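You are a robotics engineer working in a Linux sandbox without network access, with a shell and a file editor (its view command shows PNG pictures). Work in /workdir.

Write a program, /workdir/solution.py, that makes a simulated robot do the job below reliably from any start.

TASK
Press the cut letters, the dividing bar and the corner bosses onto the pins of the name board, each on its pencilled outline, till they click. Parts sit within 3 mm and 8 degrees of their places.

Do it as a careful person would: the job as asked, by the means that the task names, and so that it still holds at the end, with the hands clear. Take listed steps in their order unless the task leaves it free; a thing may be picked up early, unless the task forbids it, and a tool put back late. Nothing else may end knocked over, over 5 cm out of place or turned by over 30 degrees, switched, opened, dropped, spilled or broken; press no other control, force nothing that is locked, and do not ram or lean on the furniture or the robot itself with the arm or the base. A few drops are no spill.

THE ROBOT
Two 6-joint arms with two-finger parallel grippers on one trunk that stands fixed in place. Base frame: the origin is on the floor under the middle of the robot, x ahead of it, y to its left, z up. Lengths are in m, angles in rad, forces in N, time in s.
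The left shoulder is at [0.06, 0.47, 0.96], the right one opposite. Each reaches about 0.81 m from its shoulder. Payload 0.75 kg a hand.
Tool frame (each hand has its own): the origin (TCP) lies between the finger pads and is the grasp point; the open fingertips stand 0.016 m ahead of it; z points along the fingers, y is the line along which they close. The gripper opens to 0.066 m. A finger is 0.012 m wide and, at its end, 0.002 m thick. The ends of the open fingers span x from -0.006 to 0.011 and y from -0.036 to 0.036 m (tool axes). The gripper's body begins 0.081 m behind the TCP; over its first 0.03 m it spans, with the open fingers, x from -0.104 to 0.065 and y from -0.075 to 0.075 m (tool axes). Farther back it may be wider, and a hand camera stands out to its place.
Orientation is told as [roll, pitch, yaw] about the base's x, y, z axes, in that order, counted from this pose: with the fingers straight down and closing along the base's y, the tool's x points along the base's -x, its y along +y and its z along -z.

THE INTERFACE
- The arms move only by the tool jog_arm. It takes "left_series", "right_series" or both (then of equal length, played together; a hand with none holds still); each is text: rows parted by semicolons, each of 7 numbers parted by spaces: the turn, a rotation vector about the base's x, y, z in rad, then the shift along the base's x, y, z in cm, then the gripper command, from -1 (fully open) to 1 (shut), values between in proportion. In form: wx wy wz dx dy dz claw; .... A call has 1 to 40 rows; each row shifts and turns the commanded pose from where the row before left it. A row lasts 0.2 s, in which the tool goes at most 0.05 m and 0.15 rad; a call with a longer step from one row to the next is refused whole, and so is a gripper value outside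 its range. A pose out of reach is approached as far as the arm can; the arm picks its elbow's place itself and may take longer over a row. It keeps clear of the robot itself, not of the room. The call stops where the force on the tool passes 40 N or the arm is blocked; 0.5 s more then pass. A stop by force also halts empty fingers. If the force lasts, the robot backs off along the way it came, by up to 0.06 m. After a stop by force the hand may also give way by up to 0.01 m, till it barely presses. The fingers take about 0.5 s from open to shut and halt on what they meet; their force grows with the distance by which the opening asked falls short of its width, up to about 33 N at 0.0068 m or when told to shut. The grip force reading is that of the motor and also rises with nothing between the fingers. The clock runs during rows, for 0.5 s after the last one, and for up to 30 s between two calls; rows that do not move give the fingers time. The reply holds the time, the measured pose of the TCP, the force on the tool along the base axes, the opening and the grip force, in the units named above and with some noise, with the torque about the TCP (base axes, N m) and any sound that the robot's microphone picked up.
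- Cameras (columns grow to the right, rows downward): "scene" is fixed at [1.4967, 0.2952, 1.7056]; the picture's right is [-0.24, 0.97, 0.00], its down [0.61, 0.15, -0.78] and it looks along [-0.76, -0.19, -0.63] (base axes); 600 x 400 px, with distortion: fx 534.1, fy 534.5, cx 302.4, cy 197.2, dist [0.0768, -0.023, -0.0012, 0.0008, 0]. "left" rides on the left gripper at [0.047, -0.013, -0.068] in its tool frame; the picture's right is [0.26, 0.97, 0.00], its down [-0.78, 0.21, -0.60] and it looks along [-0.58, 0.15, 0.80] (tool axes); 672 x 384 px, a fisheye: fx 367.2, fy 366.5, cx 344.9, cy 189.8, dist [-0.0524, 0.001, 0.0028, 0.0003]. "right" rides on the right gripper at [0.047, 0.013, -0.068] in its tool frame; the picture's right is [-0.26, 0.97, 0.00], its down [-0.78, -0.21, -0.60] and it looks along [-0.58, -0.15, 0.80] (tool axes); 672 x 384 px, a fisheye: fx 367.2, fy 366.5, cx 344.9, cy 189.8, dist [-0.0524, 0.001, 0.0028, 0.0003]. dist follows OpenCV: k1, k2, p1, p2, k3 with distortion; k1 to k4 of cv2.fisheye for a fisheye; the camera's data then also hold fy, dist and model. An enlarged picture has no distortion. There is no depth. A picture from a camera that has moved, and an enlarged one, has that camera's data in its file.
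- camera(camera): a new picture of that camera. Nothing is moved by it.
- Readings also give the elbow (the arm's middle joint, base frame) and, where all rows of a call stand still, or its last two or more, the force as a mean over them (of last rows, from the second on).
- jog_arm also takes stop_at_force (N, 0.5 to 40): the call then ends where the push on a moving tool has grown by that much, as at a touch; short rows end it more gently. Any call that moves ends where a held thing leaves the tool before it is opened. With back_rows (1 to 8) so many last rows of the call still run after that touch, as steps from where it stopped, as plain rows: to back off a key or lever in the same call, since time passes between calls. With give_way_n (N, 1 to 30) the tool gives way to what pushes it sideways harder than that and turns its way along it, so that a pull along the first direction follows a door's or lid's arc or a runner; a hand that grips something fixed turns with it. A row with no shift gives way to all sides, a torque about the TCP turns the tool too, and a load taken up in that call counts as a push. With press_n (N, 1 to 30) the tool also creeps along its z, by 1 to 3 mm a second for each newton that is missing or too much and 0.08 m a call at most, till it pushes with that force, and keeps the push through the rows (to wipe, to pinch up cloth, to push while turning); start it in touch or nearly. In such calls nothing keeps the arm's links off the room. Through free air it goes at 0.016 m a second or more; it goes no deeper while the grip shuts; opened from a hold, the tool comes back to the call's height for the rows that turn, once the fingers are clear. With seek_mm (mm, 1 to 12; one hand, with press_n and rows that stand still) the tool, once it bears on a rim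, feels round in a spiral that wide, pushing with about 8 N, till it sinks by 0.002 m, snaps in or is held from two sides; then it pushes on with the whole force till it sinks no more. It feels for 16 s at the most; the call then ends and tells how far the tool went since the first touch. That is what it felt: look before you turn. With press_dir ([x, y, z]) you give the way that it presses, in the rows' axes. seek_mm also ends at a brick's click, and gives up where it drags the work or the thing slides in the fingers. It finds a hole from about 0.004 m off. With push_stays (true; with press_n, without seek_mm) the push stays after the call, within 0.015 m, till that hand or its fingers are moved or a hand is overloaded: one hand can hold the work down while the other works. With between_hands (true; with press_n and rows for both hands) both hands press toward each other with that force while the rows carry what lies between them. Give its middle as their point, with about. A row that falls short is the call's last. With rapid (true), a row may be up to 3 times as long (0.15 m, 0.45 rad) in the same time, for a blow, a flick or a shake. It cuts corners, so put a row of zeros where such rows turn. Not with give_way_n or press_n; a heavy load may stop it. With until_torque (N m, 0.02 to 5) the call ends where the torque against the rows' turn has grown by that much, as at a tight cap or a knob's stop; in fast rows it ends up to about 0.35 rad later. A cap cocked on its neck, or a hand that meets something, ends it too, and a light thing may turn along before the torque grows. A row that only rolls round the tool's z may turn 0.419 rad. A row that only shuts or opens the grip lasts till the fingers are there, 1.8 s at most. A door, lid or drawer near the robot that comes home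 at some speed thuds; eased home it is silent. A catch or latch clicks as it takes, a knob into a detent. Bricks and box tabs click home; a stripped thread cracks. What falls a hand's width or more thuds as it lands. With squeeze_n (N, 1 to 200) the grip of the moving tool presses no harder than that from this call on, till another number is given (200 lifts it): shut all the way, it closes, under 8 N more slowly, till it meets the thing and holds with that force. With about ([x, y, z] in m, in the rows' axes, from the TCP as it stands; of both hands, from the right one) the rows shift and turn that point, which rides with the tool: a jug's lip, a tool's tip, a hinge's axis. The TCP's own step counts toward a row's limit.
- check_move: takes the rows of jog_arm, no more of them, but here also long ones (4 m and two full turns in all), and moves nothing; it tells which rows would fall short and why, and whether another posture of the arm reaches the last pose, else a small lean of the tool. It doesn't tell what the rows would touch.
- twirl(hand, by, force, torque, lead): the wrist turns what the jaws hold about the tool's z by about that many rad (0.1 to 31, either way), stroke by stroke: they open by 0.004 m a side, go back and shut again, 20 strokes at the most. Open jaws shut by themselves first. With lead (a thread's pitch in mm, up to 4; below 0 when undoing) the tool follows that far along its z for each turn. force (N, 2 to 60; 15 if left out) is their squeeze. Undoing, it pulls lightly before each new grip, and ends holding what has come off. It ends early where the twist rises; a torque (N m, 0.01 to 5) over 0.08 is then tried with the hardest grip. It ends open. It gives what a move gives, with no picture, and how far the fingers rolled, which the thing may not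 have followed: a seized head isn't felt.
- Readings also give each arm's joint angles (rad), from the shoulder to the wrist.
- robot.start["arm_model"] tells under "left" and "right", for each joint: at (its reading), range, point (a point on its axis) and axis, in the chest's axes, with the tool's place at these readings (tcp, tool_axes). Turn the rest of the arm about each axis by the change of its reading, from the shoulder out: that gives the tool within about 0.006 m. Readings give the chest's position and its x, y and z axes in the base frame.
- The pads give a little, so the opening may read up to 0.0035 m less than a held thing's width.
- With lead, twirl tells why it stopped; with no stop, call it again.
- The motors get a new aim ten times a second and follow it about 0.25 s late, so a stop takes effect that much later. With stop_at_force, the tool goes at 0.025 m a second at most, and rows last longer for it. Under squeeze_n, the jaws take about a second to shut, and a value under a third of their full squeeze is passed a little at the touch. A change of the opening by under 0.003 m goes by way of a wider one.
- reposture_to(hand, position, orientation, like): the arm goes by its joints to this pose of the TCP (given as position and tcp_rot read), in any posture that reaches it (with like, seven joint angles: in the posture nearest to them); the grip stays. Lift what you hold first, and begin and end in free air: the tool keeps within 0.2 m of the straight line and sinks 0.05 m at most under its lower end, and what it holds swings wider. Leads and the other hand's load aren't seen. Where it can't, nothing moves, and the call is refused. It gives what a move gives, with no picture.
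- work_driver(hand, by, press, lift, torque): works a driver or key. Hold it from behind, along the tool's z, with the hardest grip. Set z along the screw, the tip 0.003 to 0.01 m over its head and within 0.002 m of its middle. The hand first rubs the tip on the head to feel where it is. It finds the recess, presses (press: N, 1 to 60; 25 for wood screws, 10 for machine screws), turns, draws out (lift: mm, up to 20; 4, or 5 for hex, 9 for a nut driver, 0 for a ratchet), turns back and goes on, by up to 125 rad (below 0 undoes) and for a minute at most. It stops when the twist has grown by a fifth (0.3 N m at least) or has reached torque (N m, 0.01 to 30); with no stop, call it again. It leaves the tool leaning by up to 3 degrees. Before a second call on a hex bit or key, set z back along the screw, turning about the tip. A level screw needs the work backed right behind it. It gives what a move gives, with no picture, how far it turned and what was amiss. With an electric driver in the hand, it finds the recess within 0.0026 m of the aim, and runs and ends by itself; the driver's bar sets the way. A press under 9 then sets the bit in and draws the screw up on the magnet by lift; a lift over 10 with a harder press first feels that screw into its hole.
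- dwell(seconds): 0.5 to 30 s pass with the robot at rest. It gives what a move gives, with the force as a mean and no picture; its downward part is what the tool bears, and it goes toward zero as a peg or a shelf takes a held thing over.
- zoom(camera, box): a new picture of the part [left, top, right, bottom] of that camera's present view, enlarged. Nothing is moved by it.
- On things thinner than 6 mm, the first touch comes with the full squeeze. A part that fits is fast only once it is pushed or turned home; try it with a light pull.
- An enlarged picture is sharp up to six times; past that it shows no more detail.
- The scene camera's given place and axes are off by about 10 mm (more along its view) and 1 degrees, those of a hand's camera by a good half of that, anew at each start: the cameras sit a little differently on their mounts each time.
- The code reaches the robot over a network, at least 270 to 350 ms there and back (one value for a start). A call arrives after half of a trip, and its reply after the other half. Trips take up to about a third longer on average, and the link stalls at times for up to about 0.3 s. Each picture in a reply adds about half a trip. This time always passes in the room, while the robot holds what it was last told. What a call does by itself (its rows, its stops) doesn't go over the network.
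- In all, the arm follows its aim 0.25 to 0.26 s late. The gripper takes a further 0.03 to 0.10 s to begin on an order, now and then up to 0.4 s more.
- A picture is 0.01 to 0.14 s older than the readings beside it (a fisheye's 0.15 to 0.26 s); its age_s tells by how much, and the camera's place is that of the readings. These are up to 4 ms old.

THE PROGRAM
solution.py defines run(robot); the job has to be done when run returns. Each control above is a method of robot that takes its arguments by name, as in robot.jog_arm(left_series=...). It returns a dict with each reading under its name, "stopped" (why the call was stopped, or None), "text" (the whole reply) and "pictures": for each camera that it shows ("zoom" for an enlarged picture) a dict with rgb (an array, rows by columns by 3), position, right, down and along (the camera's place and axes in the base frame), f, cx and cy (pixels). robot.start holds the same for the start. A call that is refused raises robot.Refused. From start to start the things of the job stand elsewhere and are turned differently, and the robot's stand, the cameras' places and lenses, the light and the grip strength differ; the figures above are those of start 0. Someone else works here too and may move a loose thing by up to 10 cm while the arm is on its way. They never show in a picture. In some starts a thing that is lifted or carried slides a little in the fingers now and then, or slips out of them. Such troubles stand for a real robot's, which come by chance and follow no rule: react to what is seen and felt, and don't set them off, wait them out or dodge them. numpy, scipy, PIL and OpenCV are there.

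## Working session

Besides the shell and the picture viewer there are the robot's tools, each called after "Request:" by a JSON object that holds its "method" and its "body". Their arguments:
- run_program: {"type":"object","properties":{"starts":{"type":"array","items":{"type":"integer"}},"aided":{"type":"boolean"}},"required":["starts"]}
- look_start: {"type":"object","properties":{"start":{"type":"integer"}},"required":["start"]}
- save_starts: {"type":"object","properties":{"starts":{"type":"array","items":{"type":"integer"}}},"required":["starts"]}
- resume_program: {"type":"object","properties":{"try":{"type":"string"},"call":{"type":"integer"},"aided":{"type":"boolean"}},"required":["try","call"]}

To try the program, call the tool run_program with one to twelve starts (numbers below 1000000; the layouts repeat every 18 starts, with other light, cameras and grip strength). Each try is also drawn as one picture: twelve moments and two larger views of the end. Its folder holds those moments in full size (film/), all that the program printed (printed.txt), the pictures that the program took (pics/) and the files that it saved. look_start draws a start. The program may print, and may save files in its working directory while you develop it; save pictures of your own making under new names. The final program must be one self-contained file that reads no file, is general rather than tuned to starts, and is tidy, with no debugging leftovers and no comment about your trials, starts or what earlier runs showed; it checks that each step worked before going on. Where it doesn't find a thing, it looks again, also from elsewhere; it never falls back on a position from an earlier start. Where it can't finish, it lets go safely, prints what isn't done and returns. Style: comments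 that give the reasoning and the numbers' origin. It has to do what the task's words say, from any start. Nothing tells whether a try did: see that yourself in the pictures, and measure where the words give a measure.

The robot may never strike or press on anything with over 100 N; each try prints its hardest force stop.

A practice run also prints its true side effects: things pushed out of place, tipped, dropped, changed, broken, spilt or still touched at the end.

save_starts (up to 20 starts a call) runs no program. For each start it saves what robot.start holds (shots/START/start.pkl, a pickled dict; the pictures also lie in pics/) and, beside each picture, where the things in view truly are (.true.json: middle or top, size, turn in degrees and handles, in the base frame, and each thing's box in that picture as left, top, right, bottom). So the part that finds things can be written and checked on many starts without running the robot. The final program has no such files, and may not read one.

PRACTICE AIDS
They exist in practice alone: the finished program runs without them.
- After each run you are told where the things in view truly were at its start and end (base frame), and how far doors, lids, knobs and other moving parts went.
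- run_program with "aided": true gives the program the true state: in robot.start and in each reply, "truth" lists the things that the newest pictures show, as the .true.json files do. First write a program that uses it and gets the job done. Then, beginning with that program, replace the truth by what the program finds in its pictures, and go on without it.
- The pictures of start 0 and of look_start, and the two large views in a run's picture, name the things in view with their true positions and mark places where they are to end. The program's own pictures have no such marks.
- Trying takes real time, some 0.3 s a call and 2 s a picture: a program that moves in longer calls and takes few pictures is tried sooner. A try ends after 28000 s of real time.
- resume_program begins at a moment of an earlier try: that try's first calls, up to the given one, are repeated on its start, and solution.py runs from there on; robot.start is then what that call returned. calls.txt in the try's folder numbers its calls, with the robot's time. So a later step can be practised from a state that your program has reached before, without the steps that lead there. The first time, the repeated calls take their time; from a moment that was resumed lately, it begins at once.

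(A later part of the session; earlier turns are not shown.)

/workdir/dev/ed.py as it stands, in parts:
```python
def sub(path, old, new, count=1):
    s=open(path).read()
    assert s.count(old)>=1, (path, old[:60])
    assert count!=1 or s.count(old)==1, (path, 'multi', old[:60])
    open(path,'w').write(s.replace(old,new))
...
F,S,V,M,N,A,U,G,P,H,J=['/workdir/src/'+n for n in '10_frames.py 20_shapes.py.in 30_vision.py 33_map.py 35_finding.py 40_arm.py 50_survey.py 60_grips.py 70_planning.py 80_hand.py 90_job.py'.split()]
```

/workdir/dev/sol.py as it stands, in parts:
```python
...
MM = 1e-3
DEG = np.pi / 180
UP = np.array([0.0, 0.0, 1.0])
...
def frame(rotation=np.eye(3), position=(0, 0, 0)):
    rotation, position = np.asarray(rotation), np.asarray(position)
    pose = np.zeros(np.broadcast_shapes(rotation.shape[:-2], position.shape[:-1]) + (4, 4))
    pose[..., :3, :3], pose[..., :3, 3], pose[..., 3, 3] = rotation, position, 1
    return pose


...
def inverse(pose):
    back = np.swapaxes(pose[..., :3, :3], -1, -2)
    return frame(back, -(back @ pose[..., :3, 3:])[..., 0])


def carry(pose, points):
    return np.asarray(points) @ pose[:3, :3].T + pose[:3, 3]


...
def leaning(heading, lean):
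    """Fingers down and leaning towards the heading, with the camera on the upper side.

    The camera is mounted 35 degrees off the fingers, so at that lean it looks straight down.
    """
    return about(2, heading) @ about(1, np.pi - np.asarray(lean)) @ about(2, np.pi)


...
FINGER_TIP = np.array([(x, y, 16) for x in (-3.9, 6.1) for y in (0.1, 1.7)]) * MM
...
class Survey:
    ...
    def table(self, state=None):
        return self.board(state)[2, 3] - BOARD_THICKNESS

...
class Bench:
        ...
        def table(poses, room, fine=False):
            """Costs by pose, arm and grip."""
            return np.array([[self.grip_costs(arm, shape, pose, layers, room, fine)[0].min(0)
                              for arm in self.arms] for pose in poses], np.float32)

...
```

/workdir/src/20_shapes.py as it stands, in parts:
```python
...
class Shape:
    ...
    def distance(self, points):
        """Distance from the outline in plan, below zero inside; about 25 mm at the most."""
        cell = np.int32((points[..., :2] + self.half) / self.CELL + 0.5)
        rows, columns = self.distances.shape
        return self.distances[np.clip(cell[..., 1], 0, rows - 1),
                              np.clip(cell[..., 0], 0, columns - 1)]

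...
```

```bash
cd /workdir; diff src/70_planning.py dev/src_033/70_planning.py; echo ----; diff -rq src dev/src_033; echo; sed -n '/^def plan_drag/,/^def /p' src/70_planning.py; sed -n '/def drag/,/    def [a-z]*(/p' src/80_hand.py
```

```text
153,156c153
<         """Shut fingertips on the near end of a flat part can draw it towards a shoulder.
< 
<         On top of it the hand can lean by 48 degrees, with its bracket still 16 mm off the table.
<         """
---
>         """Shut fingertips on the near end of a flat part can draw it towards a shoulder."""
160,161c157
<         for arm, side, lean, length in itertools.product(self.arms, (-0.35, -0.2, 0.2, 0.35), (39, 44, 48),
<                                                          (40 * MM, 20 * MM)):
---
>         for arm, side, length in itertools.product(self.arms, (-0.35, 0.35), (40 * MM, 20 * MM)):
163c159
<             rotation = leaning(np.arctan2(-way[1], -way[0]) + side, lean * DEG)
---
>             rotation = leaning(np.arctan2(-way[1], -way[0]) + side, 39 * DEG)
169c165
<             cost = (DRAG_COST * (1 + before) + HIT_COST * hit - length / (20 * MM) + (lean - 39) / 5
---
>             cost = (DRAG_COST * (1 + before) + HIT_COST * hit - length / (20 * MM)
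----
Files src/70_planning.py and dev/src_033/70_planning.py differ
Files src/80_hand.py and dev/src_033/80_hand.py differ
Files src/90_job.py and dev/src_033/90_job.py differ

    def drag(self, leg):
        """Draw a part over the table. The joints give, so aiming 10 mm too low presses with 5 N."""
        start, end = leg.start @ leg.grip, self.survey.board() @ leg.goal @ leg.grip
        self.arm.set_opening(5 * MM)
        for height in (20 * MM, 8 * MM):
            self.settle_at(shifted(start, height * UP), 2)
        way = np.vstack([np.linspace(4 * MM * UP, -10 * MM * UP, 4),
                         np.linspace(0, (end - start)[:3, 3] * (1, 1, 0), 12) - 10 * MM * UP])
        self.arm.follow(self.joints_for(shifted(start, way)))
        self.rise(LOOK_HEIGHT)

    def take(self, leg):
```

```bash
cd /workdir; ls runs/041_start118/pics | tail -20; cat dev/k2.py | head -40
```

```text
569_zoom.json
569_zoom.png
570_zoom.json
570_zoom.png
571_zoom.json
571_zoom.png
572_zoom.json
572_zoom.png
573_zoom.json
573_zoom.png
576_zoom.json
576_zoom.png
583_zoom.json
583_zoom.png
584_zoom.json
584_zoom.png
586_zoom.json
586_zoom.png
587_zoom.json
587_zoom.png
import cv2,numpy as np,glob,os,sys
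# usage: k2.py RUN COLS START:lo-hi ...
ims=[];n=int(sys.argv[2]);W=1800//n
for spec in sys.argv[3:]:
    s,r=spec.split(':');lo,hi=map(int,r.split('-'))
    for f in sorted(glob.glob('../runs/%03d_start%s/pics/*.png'%(int(sys.argv[1]),s)),key=lambda f:int(os.path.basename(f).split('_')[0])):
        k=int(os.path.basename(f).split('_')[0])
        if lo<=k<=hi:
            im=cv2.imread(f);sc=W/max(im.shape[:2]);im=cv2.resize(im,None,fx=sc,fy=sc,interpolation=cv2.INTER_AREA)
            im=np.pad(im,((0,W-im.shape[0]),(0,W-im.shape[1]),(0,0)));cv2.putText(im,'%s:%d'%(s,k),(5,25),0,0.8,(0,255,0),2);ims.append(im)
while len(ims)%n:ims.append(0*ims[0])
cv2.imwrite('../v/a.png',np.vstack([np.hstack(ims[i:i+n]) for i in range(0,len(ims),n)]))
print(len(ims))
```

```bash
cd /workdir/dev; python3 k2.py 41 4 118:566-587; sed -n 140,185p ../src/70_planning.py; cat x_dr.py; cat x_ni2.py
```

```text
16
        if isinstance(part.shape, Fallen):
            tilt = about(1, (-20 if part.shape is TOPPLED else -100) * DEG)
            end = frame(tilt, -(BOSS.corners @ tilt[2]).min() * UP) @ inverse(part.shape.boss_pose)
            return [None] * 18, [part.pose @ level(0, 0, 0, turn * 20 * DEG) @ end for turn in range(18)]
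        places = self.free_places(part.shape)
        return places, [self.survey.board() @ PLACES[place][1] for place in places]

    def lies_under_another(self, part):
        tops = carry(part.pose, part.shape.top_spots)
        return any((other.shape.distance(carry(inverse(other.pose), tops)) < 0).any()
                   for other in self.loose if other.pose[2, 3] > part.pose[2, 3] + 4 * MM)

    def plan_drag(self, part, heights):
        """Shut fingertips on the near end of a flat part can draw it towards a shoulder.

        On top of it the hand can lean by 48 degrees, with its bracket still 16 mm off the table.
        """
        shape, layer, legs = part.shape, widened(heights, 3 * MM), []
        tops = carry(part.pose, shape.top_spots)
        before = sum(leg.width == 0 and leg.part.shape is shape for leg in self.failed)
        for arm, side, lean, length in itertools.product(self.arms, (-0.35, -0.2, 0.2, 0.35), (39, 44, 48),
                                                         (40 * MM, 20 * MM)):
            way = unit((SHOULDER[arm.name] - part.pose[:3, 3]) * (1, 1, 0))
            rotation = leaning(np.arctan2(-way[1], -way[0]) + side, lean * DEG)
            tool = frame(rotation, tops[(tops @ way).argmax()] - rotation @ FINGER_TIP[0])
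            points = np.vstack([carry(part.pose, shape.underside + 4 * MM * UP),
                                carry(tool, BODY_POINTS) - 8 * MM * UP])
            points = points + np.array([[[0.5]], [[1]]]) * length * way
            hit = (lookup(layer, points) + self.survey.table() > points[..., 2]).any()
            cost = (DRAG_COST * (1 + before) + HIT_COST * hit - length / (20 * MM) + (lean - 39) / 5
                    + posture_cost(self.survey.joints_for(arm, tool), False))
            legs.append(Leg(cost, arm, part, inverse(part.pose) @ tool, 0, part.pose,
                            inverse(self.survey.board()) @ shifted(part.pose, length * way), None))
        return min(legs, key=lambda leg: leg.cost)

    def plan(self, part, with_relays):
        """The first leg of the cheapest way to a place of this part, and how soon it should go.

        Parts that lie far out or change hands go while the board is empty: the hand has to lean low
        over it for the first, and where both arms reach is mostly on it.
        """
        shape, flaws, heights = part.shape, GRIPS[part.shape].flaws, self.heights(part)
        layers = [widened(heights, MM), widened(heights, 4 * MM)]
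        (places, homes), board = self.ends(part), self.survey.board()
        spots, spot_costs = self.relay_spots(shape, heights) if with_relays else ([], [])


def _drag(self, leg):
    start, end = leg.start @ leg.grip, self.survey.board() @ leg.goal @ leg.grip
    def show(tag, pic=False):
        d = (self.tool() - start)[:3, 3]; w = unit((end - start)[:3, 3] * (1, 1, 0))
        print(tag, 'in %.1f side %.1f z %.1f' % (d @ w / MM, np.cross(w, d)[2] / MM, d[2] / MM), 'F', self.arm.force, 'q', self.arm.joints.round(3), 'lag', ((self.arm.joints - self.arm.aim) * 1e3).round(0))
        if pic:
            x, y, depth = carry(inverse(self.survey.scene_camera), leg.start[:3, 3])
            enlarge(self.arm.robot, 'scene', (x / depth, y / depth), 110 * MM / depth); self.look()
    self.arm.set_opening(5 * MM)
    for height in (20 * MM, 8 * MM):
        self.settle_at(shifted(start, height * UP), 2); show('over')
    self.arm.follow(self.joints_for(shifted(start, np.linspace(4 * MM * UP, -10 * MM * UP, 4)))); show('down', True)
    sag = self.arm.sag
    for k in range(1, 5):
        self.arm.sag = sag
        self.arm.follow(self.joints_for(shifted(start, np.outer((k - .5, k), (end - start)[:3, 3] * (1, 1, 0)) / 4 - 10 * MM * UP))); show('drag', k == 1)
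    self.rise(LOOK_HEIGHT)
    raise KeyError('done')
Hand.drag = _drag

_run1 = run
def run(robot):
    def snap(tag):
        for cam, box in (('left', [190, 40, 500, 340]), ('scene', [260, 200, 420, 310])):
            robot.zoom(camera=cam, box=box)
    start = robot.start
    pics = {c: robot.camera(camera=c)['pictures'][c] for c in ('scene', 'left', 'right')}
    snap('before')
    print(start['left_grip_width'], start.get('heard'))
    robot.jog_arm(left_series='0 0 0 0 0 0 -0.8')
    r = robot.jog_arm(left_series='0 0 0 0 0 2 -0.8; 0 0 0 0 0 2 -0.8; 0 0 0 0 0 2 -0.8')
    pics = {c: robot.camera(camera=c)['pictures'][c] for c in ('scene', 'left', 'right')}
    r = dict(robot.dwell(seconds=1)); r['pictures'] = pics
    class R:
        def __getattr__(self, k): return getattr(robot, k)
    rb = R(); rb.start = r
    init = Job.__init__
    def i2(j, robot):
        init(j, robot); j.bench.seated = {i: Part(*PLACES[i]) for i in (0, 1, 2, 3, 5, 6, 7)}
        for a in j.bench.arms: a.clicks = 4
    Job.__init__ = i2
    fin = Job.finish
    Job.finish = lambda j, kinds: fin(j, kinds) if BLUE not in kinds else None
    _run1(rb)
```

View /workdir/v/a.png

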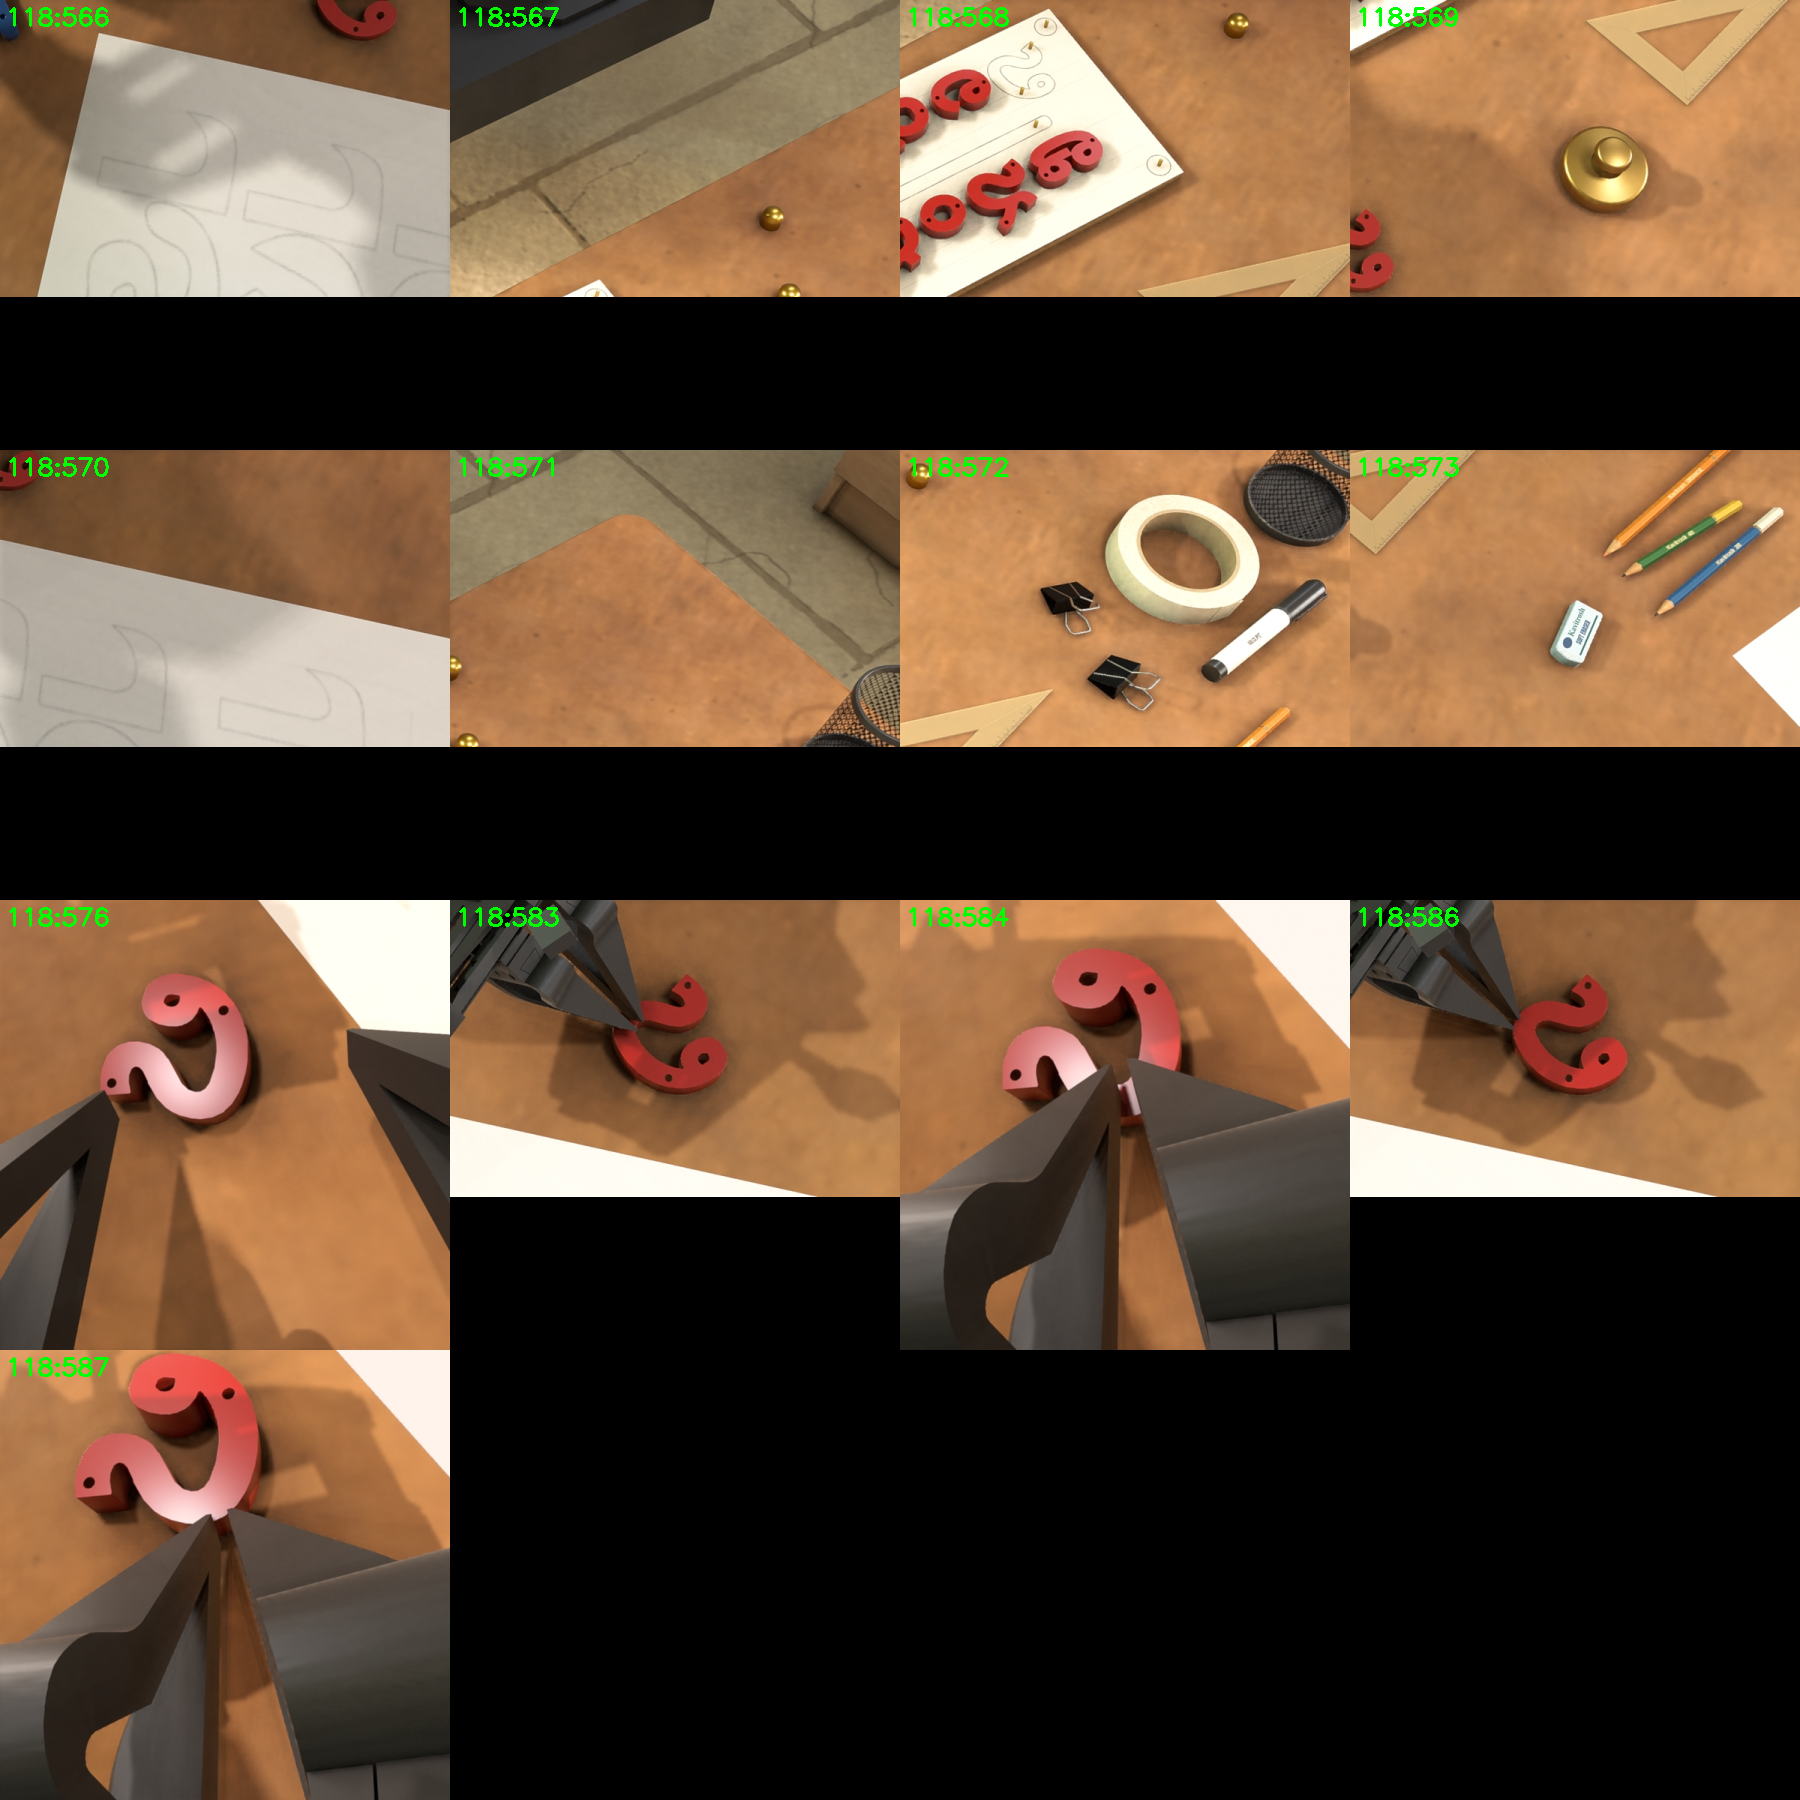

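```bash
cd /workdir; grep -il "drag" runs/*/printed.txt | head -30; grep -n "drag" runs/041_start118/printed.txt | cut -c1-260 | tail; grep -n "top_spots" src/*.py src/*.in | cut -c1-200; grep -n "FINGER_TIP" src/*.py | cut -c1-220
```

```text
runs/041_start118/printed.txt
5:drag in 9.8 side -1.1 z -7.3 F [10.1 10.  -2.3] q [ 0.68  1.16  0.87 -0.6   0.35 -2.42] lag [-0. 34. 10. -9. -5.  5.]
6:drag in 21.0 side -0.4 z -12.5 F [10.4 10.2 -5. ] q [ 0.68  1.13  0.96 -0.69  0.31 -2.32] lag [-1. 44.  4. -9. -3.  7.]
7:drag in 31.4 side -0.3 z -12.7 F [ 9.   9.8 -5.3] q [ 0.68  1.09  1.04 -0.79  0.28 -2.22] lag [-1. 45.  3. -3. -0.  2.]
8:drag in 40.9 side 1.1 z -12.5 F [ 8.8  8.2 -5.7] q [ 0.68  1.06  1.11 -0.91  0.25 -2.09] lag [-1. 48. -3. -8.  4. 11.]
src/20_shapes.py:200:        self.top_spots = self.underside[self.distance(self.underside) < -3 * MM] + self.height * UP
src/70_planning.py:148:        tops = carry(part.pose, part.shape.top_spots)
src/70_planning.py:158:        tops = carry(part.pose, shape.top_spots)
src/20_shapes.py.in:90:        self.top_spots = self.underside[self.distance(self.underside) < -3 * MM] + self.height * UP
src/50_survey.py:7:FINGER_TIP = np.array([(x, y, 16) for x in (-3.9, 6.1) for y in (0.1, 1.7)]) * MM
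src/50_survey.py:9:                - FINGER_TIP) / (30 * MM)
src/50_survey.py:13:    corners = np.vstack([FINGER_TIP, FINGER_TIP + FINGER_TAPER * length])
src/60_grips.py:82:                           @ (FINGER_TIP + FINGER_TAPER * length * MM), v)
src/70_planning.py:164:            tool = frame(rotation, tops[(tops @ way).argmax()] - rotation @ FINGER_TIP[0])
src/80_hand.py:423:            tool = frame(rotation, spot - rotation @ FINGER_TIP[0])
```

```bash
cd /workdir; cat src/80_hand.py
```

```text
# ---------------------------------------------------------------------------------------------
# What one hand does: look, take, carry, lay down and press on.
# ---------------------------------------------------------------------------------------------

LOOK_HEIGHT = 40 * MM       # over a part; it is then in view between the open fingers
CARRY_HEIGHT = 46 * MM      # over the table: 17 mm above a seated boss, and a short way to fall
ENGAGED = 6.5 * MM          # a part that has sunk to this height has its pins 3 mm deep in its holes
MOST_PRESS = 20             # N; letters click at about 4 N and bosses at 10 N; more slides in the fingers
MOST_PUSH = 32              # N, with the fingertips; the robot stops at 40 N


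def misfit(shape, goal, pose):
    """How far a part's worst hole is beside its pin, and how high its holes are over the board."""
    holes = carry(inverse(goal) @ pose, shape.holes) - shape.holes
    return np.linalg.norm(holes[:, :2], axis=1).max(), holes[:, 2]


class Hand:
    """An arm with its camera. `held` is the pose of the part in its fingers, in the tool frame."""

    def __init__(self, arm, bench):
        self.arm, self.bench, self.survey = arm, bench, bench.survey
        self.part = self.held = self.grip = None

    def tool(self):
        return self.survey.tool(self.arm)

    def joints_for(self, pose):
        return self.survey.joints_for(self.arm, pose)

    # ---- Looking

    def look(self, wide=False):
        """An enlarged picture: 64 degrees across, or 100 to take in the bar."""
        reply = enlarge(self.arm.robot, self.arm.name, (0, -0.05), 1.2 if wide else 0.62)
        picture = Picture(reply['pictures']['zoom'])
        self.arm.listen(reply)
        self.arm.refine(picture.told @ inverse(self.arm.mount))
        self.cover_fingers(picture)
        return picture

    def cover_fingers(self, picture):
        picture.blind[:] = 0
        for side in (-1, 1):
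            corners = finger_corners(self.arm.opening - MM, side, 70 * MM)
            picture.cover(carry(inverse(self.survey.mount(self.arm)), corners))

    def see_fingers(self, picture):
        """Where the fingers are in the picture tells how the camera is mounted."""
        def view(state):
            return inverse(self.survey.mount(self.arm, state))

        def model(pose):
            return finger_edges(self.arm.opening, inverse(pose)[:3, 3])

        guess, prior = self.survey.expect(view, spread(0.1 * DEG, 0.15 * MM))
        picture.blind[:] = 0
        result = max((search(picture, model, guess, prior, 9 * MM, 3 * MM, start=guess @ level(0, 0, z))
                      for z in (-6 * MM, 0, 6 * MM)), key=lambda one: one.found)
        self.cover_fingers(picture)
        if result.share < 0.85:     # three of the four long edges can be matched from a wrong place
            return False
        self.survey.learn(view, prior, result)
        self.cover_fingers(picture)
        return True

    def see_board(self, picture, in_front=()):
        """The board's pose by this picture. A right fit finds over half its edges, a wrong one a quarter."""
        def view(state):
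            return inverse(self.survey.camera(self.arm, state)) @ self.survey.board(state)

        model = board_model(list(self.bench.seated.values()), in_front)
        guess, prior = self.survey.expect(view, spread(0.12 * DEG, 0.4 * MM))
        result = fit(picture, model, guess, prior, (3, 2, 1, 0.5, 0.25))
        if result.share < 0.5:
            # Till the arm is calibrated, its errors and the scene camera's add up, also in height.
            radius, turn, heights = (56, 6, (0, -20, 20)) if prior[5, 5] > (6 * MM) ** 2 else (32, 4, (0,))
            prior = prior + spread([0.2 * DEG, 0.2 * DEG, 2 * DEG], [10 * MM, 10 * MM, MM])
            wider = max((search(picture, model, guess, prior, radius * MM, 7 * MM,
                                np.array([-turn, 0, turn]) * DEG, guess @ level(0, 0, z * MM))
                         for z in heights), key=lambda one: one.found)
            if wider.found > 1.2 * result.found and wider.share > 0.42:
                self.survey.loosen_board(10 * MM, 2 * DEG)
                result = wider
            guess, prior = self.survey.expect(view, spread(0.12 * DEG, 0.4 * MM))
            result = fit(picture, model, guess, prior, (1, 0.5, 0.25), result.pose)
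        if result.share < 0.42 or result.found < 40:
            raise Trouble(f'the {self.arm.name} camera shows no board where it was')
        self.survey.learn(view, prior, result)
        return self.survey.camera(self.arm) @ result.pose

    def see_lying(self, picture, shape, pose):
        """The shape and pose of a part that should lie near this pose. Its depth calibrates the arm.

        After a poor fit it is sought one part's height further up, as it may lie on another one.
        """
        table, shape = self.survey.table(), shape.upright

        def view(state):
            rise = self.survey.table(state) - table
            return inverse(self.survey.camera(self.arm, state)) @ shifted(pose, rise * UP)

        guess, prior = self.survey.expect(view, spread(0.12 * DEG, 0.4 * MM))
        prior = prior + lying_spread(shape, pose[2, 3] > table + 4 * MM, 5 * DEG)
        if shape is BOSS:
            return self.see_boss(picture, pose, guess, prior)
        turns, wide = (0, -6 * DEG, 6 * DEG), prior + 2 * lying_spread(shape, True, 5 * DEG)
        result = search(picture, shape.model, guess, prior, 18 * MM, 6 * MM, turns)
        if result.share < 0.6:
            higher = search(picture, shape.model, guess, wide, 24 * MM, 6 * MM, turns,
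                            start=guess @ level(0, 0, PART_HEIGHT))
            if higher.share > result.share + 0.15:
                result, prior = higher, wide
        if result.share < 0.45:
            raise Trouble(f'the {self.arm.name} camera shows no {shape.name} where it was')
        self.survey.learn(view, prior, result)
        found = self.survey.camera(self.arm) @ result.pose
        return shape, found if tilt_of(found) > 2.5 * DEG else level(*found[:3, 3], yaw_of(found))

    def see_boss(self, picture, pose, guess, prior):
        """A boss's size tells little of its depth, so the line of sight is followed to where it stands."""
        ground, camera = pose[2, 3], self.survey.camera(self.arm)
        shape, result = how_boss_lies(picture, guess, prior)
        if result.share < 0.6:
            higher = how_boss_lies(picture, guess @ level(0, 0, PART_HEIGHT), prior)
            if higher[1].share > result.share + 0.15:
                (shape, result), ground = higher, ground + PART_HEIGHT
        if result.share < 0.45:
            raise Trouble(f'the {self.arm.name} camera shows no boss where it was')
        middle = along_sight(camera[:3, 3], carry(camera @ result.pose, 10 * MM * UP), ground + 10 * MM)
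        return shape, level(*middle[:2], ground, yaw_of(pose if shape is BOSS else camera @ result.pose))

    def see_held(self, picture):
        """Measure anew how the part sits in the fingers; it may have slid in them."""
        shape, mount = self.part.shape, self.survey.mount(self.arm)
        guess = inverse(mount) @ (self.held if shape.kind == RED else between_pads(self.held, self.grip))
        # A boss's size gives its height to a millimetre only; the arm knew it better in taking it.
        # The bar can tip between the flat pads, but it can't swing sideways.
        prior = part_spread(shape, np.array([1.5, 1.5, 0.2 if shape is BAR else 1.5]) * DEG,
                            np.array([2, 2, 0.4 if shape is BOSS else 2]) * MM)
        result = fit(picture, shape.model, guess, prior, (2, 1, 0.5, 0.5, 0.25))
        if result.share < 0.5:
            wider = search(picture, shape.model, guess, part_spread(shape, 8 * DEG, 5 * MM), 8 * MM, 4 * MM)
            result = max(result, wider, key=lambda one: one.found)
        if result.share < 0.35:
            raise Trouble(f'the {self.arm.name} camera shows no {shape.name} in the fingers')
        self.held = mount @ result.pose
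        return result

    def see_bar(self, pose, cov):
        """Refine the bar's pose in the board's frame with the scene camera, which sees it from the side.

        The hand's camera shows how the bar lies sideways, but not its ends, and its height only roughly.
        """
        board = inverse(self.survey.scene_camera) @ self.survey.board()
        x, y, depth = (board @ pose)[:3, 3]
        reply = enlarge(self.arm.robot, 'scene', (x / depth, y / depth), 130 * MM / depth)
        picture = Picture(reply['pictures']['zoom'])
        model = board_model(list(self.bench.seated.values()), [Part(BAR, board @ pose)])
        board = fit(picture, model, board, spread(0.2 * DEG, 3 * MM), (3, 2, 1, 0.5))
        # The first fit counts half: enough to hold the bar along this camera's line of sight.
        prior = np.linalg.inv(np.linalg.inv(2 * cov) + np.linalg.inv(part_spread(BAR, 1.0, 1.0)))
        guess = board.pose @ pose
        bar = max((fit(picture, BAR.model, guess, prior, (3, 2, 1, 0.5, 0.5), guess @ level(x * MM, 0))
                   for x in (0, -8, 8, -16, 16)), key=lambda one: one.found)
        return inverse(board.pose) @ bar.pose if min(board.share, bar.share) > 0.3 else pose

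    def relate(self, picture, shape, result):
        """The poses of the board and of a part fitted in the same picture, so the arm's errors drop out."""
        board = self.see_board(picture, [Part(shape, result.pose)])
        pose = self.survey.camera(self.arm) @ result.pose
        return board, board @ self.see_bar(inverse(board) @ pose, result.cov) if shape is BAR else pose

    def measure(self, home):
        """Measure how the part is held, and tell where it has to go."""
        picture = self.look()
        board, pose = self.relate(picture, self.part.shape, self.see_held(picture))
        self.held = inverse(self.tool()) @ pose
        return board @ home

    # ---- Moving

    def travel(self, joints):
        """Move the empty hand, well above all that lies under its way."""
        corners = carry_all(self.survey.tool(self.arm, joints=self.arm.route(joints)), HAND_CORNERS)
        tallest = lookup(widened(self.bench.obstacles(), 20 * MM), corners).max()
        self.arm.travel(joints, self.survey.table() + max(tallest, 35 * MM) + 35 * MM)

    def park(self):
        for _ in range(3):
            if np.abs(self.arm.joints - self.arm.parked).max() > 0.1:
                with contextlib.suppress(Trouble):
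                    self.travel(self.arm.parked)

    def rise(self, height):
        self.arm.glide(self.joints_for(shifted(self.tool(), height * UP)))

    def settle_at(self, pose, tries):
        joints = self.joints_for(pose)
        if joints[2] < LOWEST[2] or abs(joints[5] - self.arm.joints[5]) > 1:
            raise Trouble(f'the {self.arm.name} arm is badly placed for the next move')
        self.arm.settle(joints, tries)
        return pose[:3, 3] - self.tool()[:3, 3]

    def view(self, spot, sideways, lean, opening, wide=False):
        """Look down with the hand at this spot, or as near to it as the arm easily gets."""
        way = (spot - SHOULDER[self.arm.name]) * (1, 1, 0)
        rotation = leaning(np.arctan2(way[1], way[0]) - SENSE[self.arm.name] * sideways, lean)
        for short in np.arange(0, 0.5, 0.02):
            joints = self.joints_for(frame(rotation, spot - short * way))
            if joints[2] > 0.7:
                break
        self.arm.set_opening(opening)
        self.travel(joints)
        return self.look(wide)

    def view_board(self, sideways, lean, opening, depth):
        """Look down on the board, at a point this far in from its edges on the arm's side."""
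        board, half = self.survey.board(), BOARD_HALF - depth
        spot = np.clip(carry(inverse(board), SHOULDER[self.arm.name])[:2], -half, half)
        return self.view(carry(board, np.r_[spot, 80 * MM]), sideways, lean, opening)

    def calibrate(self):
        """Views with the wrist turned different ways tell the joints' offsets apart."""
        fingers = boards = 0
        for view in ((0.5, 30 * DEG, 40 * MM, 80 * MM), (-0.7, 38 * DEG, 20 * MM, 50 * MM),
                     (1.5, 20 * DEG, 56 * MM, 50 * MM), (-0.4, 38 * DEG, 30 * MM, 95 * MM),
                     (0.9, 38 * DEG, 50 * MM, 30 * MM), (-1.3, 25 * DEG, 40 * MM, 30 * MM)):
            try:
                picture = self.view_board(*view)
                fingers += self.see_fingers(picture)
                if fingers:
                    self.see_board(picture)
                    boards += 1
            except Trouble as trouble:
                print(f'Looking from elsewhere: {trouble}.')
            if fingers >= 2 and boards >= 3:
                return
        raise Trouble(f'the {self.arm.name} arm could not be calibrated')

    # ---- Taking and carrying

    def approach(self, leg):
        """Go over the part and find it again from close by; tell whether it lies as the leg expects."""
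        part, shape, start = leg.part, leg.part.shape, leg.start
        self.arm.set_opening(FULL_OPENING)
        self.travel(self.joints_for(shifted(start @ leg.grip, LOOK_HEIGHT * UP)))
        part.shape, part.pose = self.see_lying(self.look(shape is BAR), shape, start)
        leg.start = part.pose
        return part.shape is shape and abs(yaw_of(inverse(start) @ part.pose)) < 20 * DEG

    def drag(self, leg):
        """Draw a part over the table. The joints give, so aiming 10 mm too low presses with 5 N."""
        start, end = leg.start @ leg.grip, self.survey.board() @ leg.goal @ leg.grip
        self.arm.set_opening(5 * MM)
        for height in (20 * MM, 8 * MM):
            self.settle_at(shifted(start, height * UP), 2)
        way = np.vstack([np.linspace(4 * MM * UP, -10 * MM * UP, 4),
                         np.linspace(0, (end - start)[:3, 3] * (1, 1, 0), 12) - 10 * MM * UP])
        self.arm.follow(self.joints_for(shifted(start, way)))
        self.rise(LOOK_HEIGHT)

    def take(self, leg):
        shape, arm = leg.part.shape, self.arm
        arm.set_opening(leg.width + ROOM_TO_TAKE)
        self.settle_at(shifted(leg.start @ leg.grip, 17 * MM * UP), 3)
        for _ in range(4):      # each move scatters by a millimetre or two
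            short = self.settle_at(leg.start @ leg.grip, 2)
            if np.linalg.norm(short) < 2 * MM or short[2] < -5 * MM and arm.force[2] > 8:
                break
        if short[2] < -3 * MM or np.linalg.norm(short[:2]) > 3.5 * MM:
            raise Trouble(f'the fingers did not get down beside the {shape.name}')
        arm.open_to(0)
        if not -3.5 * MM < arm.opening - leg.width < 1.5 * MM:      # the pads give a little
            raise Trouble(f'the fingers did not shut to the width of the {shape.name}')
        self.part, self.grip = leg.part, leg.grip
        self.held = between_pads(inverse(self.tool()) @ leg.start, leg.grip)
        self.bench.loose.remove(leg.part)

    def check_hold(self):
        if self.arm.opening < 4 * MM:
            raise Trouble(f'the {self.part.shape.name} has left the fingers')

    def carry_to(self, goal, height):
        """Bring the part to this height over the goal, no higher on the way than is needed."""
        start, end = self.tool(), goal @ inverse(self.held)
        lift = self.survey.table() + CARRY_HEIGHT - np.array([(start @ self.held)[2, 3], goal[2, 3]])
        path = swing(self.arm.name, shifted(start, lift[0] * UP), shifted(end, lift[1] * UP),
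                     self.held[:3, 3], self.bench.hub(self.arm))
        points = carry_all(path, np.vstack([carry(self.held, self.part.shape.corners[::5]), BODY_POINTS]))
        below = lookup(widened(self.bench.heights(), 8 * MM), points) + self.survey.table()
        joints = self.joints_for(shifted(path, max((below + 15 * MM - points[..., 2]).max(), 0) * UP))
        if np.abs(np.diff(np.vstack([self.arm.joints, joints]), axis=0)).max() > 0.8:
            raise Trouble(f'the {self.arm.name} arm has no smooth way to carry the {self.part.shape.name}')
        self.arm.glide(joints[0], 10 * MM)
        self.check_hold()
        self.arm.follow(joints[1:])
        self.check_hold()
        self.settle_at(shifted(end, height * UP), 1)

    def lay_down(self, goal):
        """Set the part down till it bears on what is below, and let go."""
        self.settle_at(shifted(goal, 8 * MM * UP) @ inverse(self.held), 3)
        short = self.settle_at(shifted(goal, -MM * UP) @ inverse(self.held), 2)[2]
        if short < -7 * MM:
            self.rise(2 * MM)       # takes the push off
            raise Trouble(f'the {self.part.shape.name} met something above its spot')
        self.part.pose = shifted(self.tool() @ self.held, (goal - self.tool() @ self.held)[2, 3] * UP)
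        self.bench.loose.append(self.part)
        self.release()

    def put_back(self, spot):
        """After trouble: lay down what is still held where it came from, open the fingers and rise."""
        if self.part and self.arm.opening > 4 * MM:
            try:
                self.carry_to(spot, 24 * MM)
                self.lay_down(spot)
                return
            except Trouble as trouble:
                print(f'Letting go where it is: {trouble}.')
        with contextlib.suppress(Trouble):
            self.release()

    def release(self):
        """Open just enough to clear the part, not its neighbours, and draw back upwards."""
        self.part = self.held = None
        self.arm.open_to(self.arm.opening + ROOM_TO_LEAVE + MM)
        self.rise(LOOK_HEIGHT)

    # ---- Pressing on

    def slopes(self, pose):
        """How a frame that rides with the tool turns and shifts, in its own axes, with each joint."""
        near = self.survey.tool(self.arm, joints=self.arm.joints + 1e-5 * np.eye(6)) @ inverse(self.tool())
        return np.column_stack([change_between(pose, move @ pose) / 1e-5 for move in near])

    def creep(self, goal, drop):
        """One small step towards the spot over the goal, and downwards by `drop`.

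        Steps over 1.2 mm would shake the joints. The shoulder only ever goes down: turned round,
        it would stick for 20 mm of command and let the other joints pull the part aside.
        """
        lever, slopes = self.part.shape.lever, self.slopes(self.tool() @ self.held)
        wanted = np.r_[-change_between(goal, self.tool() @ self.held)[:5], -drop]
        tilt = min(DEG, 0.8 * MM / lever)
        weights = 1 / np.array([tilt, tilt, 0.2 * MM / lever, 0.2 * MM, 0.2 * MM, 0.3 * MM])
        for shoulder in (1, 0):
            weighted = slopes * weights[:, None] * [1, shoulder, 1, 1, 1, 1]
            step = np.linalg.solve(weighted.T @ weighted + np.eye(6) / 0.01 ** 2,
                                   weighted.T @ (wanted * weights))
            if step[1] >= 0:
                break
        size = np.linalg.norm((slopes @ step).reshape(2, 3), axis=1) / (0.006, 1.2 * MM)
        self.arm.play([self.arm.aim + step / max(*size, 1)])
        self.check_hold()

    def line_up(self, home):
        """Bring the holes over the pins, 2 mm above their tips."""
        shape = self.part.shape
        goal = self.measure(home)
        self.settle_at(shifted(goal, 22 * MM * UP) @ inverse(self.held), 3)
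        self.settle_at(shifted(goal, 16 * MM * UP) @ inverse(self.held), 1)
        for _ in range(3):
            for _ in range(14):
                beside, heights = misfit(shape, goal, self.tool() @ self.held)
                if beside < 0.4 * MM and heights.min() < PIN_HEIGHT + 2.5 * MM:
                    break
                self.creep(goal, np.clip(heights.min() - PIN_HEIGHT - 2 * MM, 0, 0.9 * MM))
            goal = self.measure(home)
            if misfit(shape, goal, self.tool() @ self.held)[0] < 0.8 * MM:
                break
        return goal

    def thread_on(self, home):
        """Lower the part onto its pins; tell whether they are in its holes.

        A hole finds its pin from 0.7 mm off. Where the part rests on the tips instead, it is
        measured again and then led round in a ring under a light touch.
        """
        shape, goal = self.part.shape, self.line_up(home)
        free = np.mean([self.arm.force[2], 2.5])        # friction reads as 2 to 3 N on the way down
        for x, y in [(0, 0), (0, 0), *ellipse(0.9 * MM, 0.9 * MM, 6)]:
            aim, bearing = goal @ level(x, y), 0
            for _ in range(20):
                beside, heights = misfit(shape, aim, self.tool() @ self.held)
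                touching = self.arm.force[2] > free + 3
                bearing += touching
                if heights.min() < 2.5 * MM or bearing > (2 if beside < 0.3 * MM else 7):
                    break
                at_tips = heights.min() > PIN_HEIGHT - MM and beside > 0.45 * MM
                self.creep(aim, 0 if touching else 0.3 * MM if at_tips else 0.9 * MM)
            if (x, y) == (0, 0) or heights.max() < ENGAGED + MM:
                self.survey.loosen_board(0.5 * MM, 0.2 * DEG)
                goal = self.measure(home)
                beside, heights = misfit(shape, goal, self.tool() @ self.held)
                if heights.max() < ENGAGED and beside < 1.5 * MM:
                    return True
                if heights.min() < ENGAGED and beside > 2.5 * MM:       # down beside the pins
                    return False
        return False

    def press(self, point, most):
        """Push straight down at this point, harder and harder up to `most` N, till it clicks.

        The joints act as springs, so each is given the extra angle that its share of the force needs.
        """
        arm = self.arm
        clicks, aim, per_newton = arm.clicks, arm.aim, -self.slopes(level(*point))[5] / Arm.STIFFNESS
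        self.survey.loosen_board(MM, 0.5 * DEG)
        for force in range(2, most + 1, 2):
            arm.play([aim + force * per_newton])
            if arm.clicks > clicks or arm.force[2] > most or np.linalg.norm(arm.force) > MOST_PUSH:
                break
        for share in (0.6, 0.3):
            arm.play([aim + share * force * per_newton])

    def push_on(self, part):
        """Push on top of a part that is on its pins, with the fingertips over each hole in turn."""
        shape, rotation, clicks = part.shape, self.tool()[:3, :3], self.arm.clicks
        spots = carry(part.pose, shape.holes * (0.6 if shape is BAR else 1) + shape.height * UP)
        self.arm.set_opening(5 * MM)
        for spot in 2 * sorted(spots, key=lambda spot: -spot[2]):
            tool = frame(rotation, spot - rotation @ FINGER_TIP[0])
            if self.arm.clicks == clicks and posture_cost(self.joints_for(tool), False) < NO_GOOD:
                for height in (30 * MM, 14 * MM, 6 * MM):
                    self.settle_at(shifted(tool, height * UP), 2)
                self.arm.glide(self.joints_for(shifted(tool, -MM * UP)), 3 * MM)
                if self.arm.clicks == clicks:
                    self.press(spot, MOST_PUSH)
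                self.rise(30 * MM)

    def inspect(self, part, home):
        """Look at a part that lies near its place, and tell its misfit."""
        shape = part.shape
        self.arm.open_to(FULL_OPENING)
        picture = self.look()
        result = fit(picture, shape.model, inverse(self.survey.camera(self.arm)) @ part.pose,
                     part_spread(shape, 2 * DEG, 3 * MM), (3, 2, 1, 0.5, 0.25))
        if result.share < 0.35:
            raise Trouble(f'the {self.arm.name} camera shows no {shape.name} on its outline')
        board, part.pose = self.relate(picture, shape, result)
        return misfit(shape, board @ home, part.pose)
```

```bash
cd /workdir/dev; cp -r ../src src_041; cat ed.py | head -30; python3 - <<'E'
from ed import *
sub(P,'''        """Shut fingertips on the near end of a flat part can draw it towards a shoulder.

        On top of it the hand can lean by 48 degrees, with its bracket still 16 mm off the table.
        """''','''        """Shut fingertips can hook behind the nearest stroke of a part and draw it towards a shoulder.

        That reaches further than a grip: the hand may lean by 48 degrees, till its bracket nears the table.
        """''')
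sub(P,'''            rotation = leaning(np.arctan2(-way[1], -way[0]) + side, lean * DEG)
            tool = frame(rotation, tops[(tops @ way).argmax()] - rotation @ FINGER_TIP[0])
''','''            rotation = leaning(np.arctan2(-way[1], -way[0]) + side, lean * DEG)
            hooks = tops - 10 * MM * way
            hooks = hooks[shape.distance(carry(inverse(part.pose), hooks)) > 4 * MM]
            tool = frame(rotation, hooks[(hooks @ way).argmax()] - rotation @ FINGER_TIP[0])
''')
sub(H,'''        """Draw a part over the table. The joints give, so aiming 10 mm too low presses with 5 N."""''',
'''        """Draw a part over the table, with the fingertips sunk by half its height behind a stroke."""''')
sub(H,'''        way = np.vstack([np.linspace(4 * MM * UP, -10 * MM * UP, 4),
                         np.linspace(0, (end - start)[:3, 3] * (1, 1, 0), 12) - 10 * MM * UP])
''','''        way = np.vstack([np.linspace(4 * MM * UP, -6 * MM * UP, 4),
                         np.linspace(0, (end - start)[:3, 3] * (1, 1, 0), 12) - 6 * MM * UP])
''')
E
sed -i 's/-10 \* MM \* UP/-6 * MM * UP/; s/- 10 \* MM \* UP/- 6 * MM * UP/; s/show(.drag., k == 1)/show("drag", k in (1, 4))/' x_dr.py
grep -n "def distance" -A8 ../src/20_shapes.py.in; grep -n "def posture_cost" -A16 ../src/*.py | cut -c1-160; python3 build.py x_debug.py x_dr.py x_ni2.py; python3 lint.py
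```

```text
def sub(path, old, new, count=1):
    s=open(path).read()
    assert s.count(old)>=1, (path, old[:60])
    assert count!=1 or s.count(old)==1, (path, 'multi', old[:60])
    open(path,'w').write(s.replace(old,new))
def between(path, a, b, new):
    s=open(path).read()
    assert s.count(a)==1,(path,a,s.count(a))
    i=s.index(a); j=s.index(b,i) if b else len(s)
    open(path,'w').write(s[:i]+new+s[j:])
F,S,V,M,N,A,U,G,P,H,J=['/workdir/src/'+n for n in '10_frames.py 20_shapes.py.in 30_vision.py 33_map.py 35_finding.py 40_arm.py 50_survey.py 60_grips.py 70_planning.py 80_hand.py 90_job.py'.split()]
92:    def distance(self, points):
93-        """Distance from the outline in plan, below zero inside; about 25 mm at the most."""
94-        cell = np.int32((points[..., :2] + self.half) / self.CELL + 0.5)
95-        rows, columns = self.distances.shape
96-        return self.distances[np.clip(cell[..., 1], 0, rows - 1),
97-                              np.clip(cell[..., 0], 0, columns - 1)]
98-
99-    def hides(self, points, eye, margin=0.7 * MM):
100-        """Which of the points lie behind the part, seen from the eye (all in the part's frame)."""
../src/70_planning.py:11:def posture_cost(joints, fine):
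../src/70_planning.py-12-    """Near a straight elbow or wrist, the joints' jitter grows to more than a pin hole forgives.
../src/70_planning.py-13-
../src/70_planning.py-14-    The shoulder's range ends at 1.22 rad, but it can bind from 1.15 on, and pressing needs room.
../src/70_planning.py-15-    """
../src/70_planning.py-16-    _, shoulder, elbow, roll, pitch, twist = np.moveaxis(joints, -1, 0)
../src/70_planning.py-17-    cost = ((np.maximum((1.15 if fine else 0.85) - elbow, 0) / 0.17) ** 2
../src/70_planning.py-18-            + (np.maximum((0.7 if fine else 0.5) - pitch, 0) / 0.15) ** 2
../src/70_planning.py-19-            + (np.maximum(shoulder - 1.1, 0) / 0.03) ** 2
../src/70_planning.py-20-            + (np.maximum(np.abs(twist) - 2.55, 0) / 0.3) ** 2 + 0.05 * np.abs(twist))
../src/70_planning.py-21-    within = ((elbow > 0.5) & (elbow < 2.9) & (pitch > 0.3) & (pitch < 2.05) & (np.abs(roll) < 2.2)
../src/70_planning.py-22-              & (np.abs(twist) < 2.95) & (np.abs(shoulder) < 1.205))
../src/70_planning.py-23-    return np.where(within, cost, np.inf)
../src/70_planning.py-24-
../src/70_planning.py-25-
../src/70_planning.py-26-class Leg:
../src/70_planning.py-27-    """One carry: the part is gripped at start @ grip and let go at board @ goal @ grip.
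undefined set()
unused set()
lines 2401 long []
```

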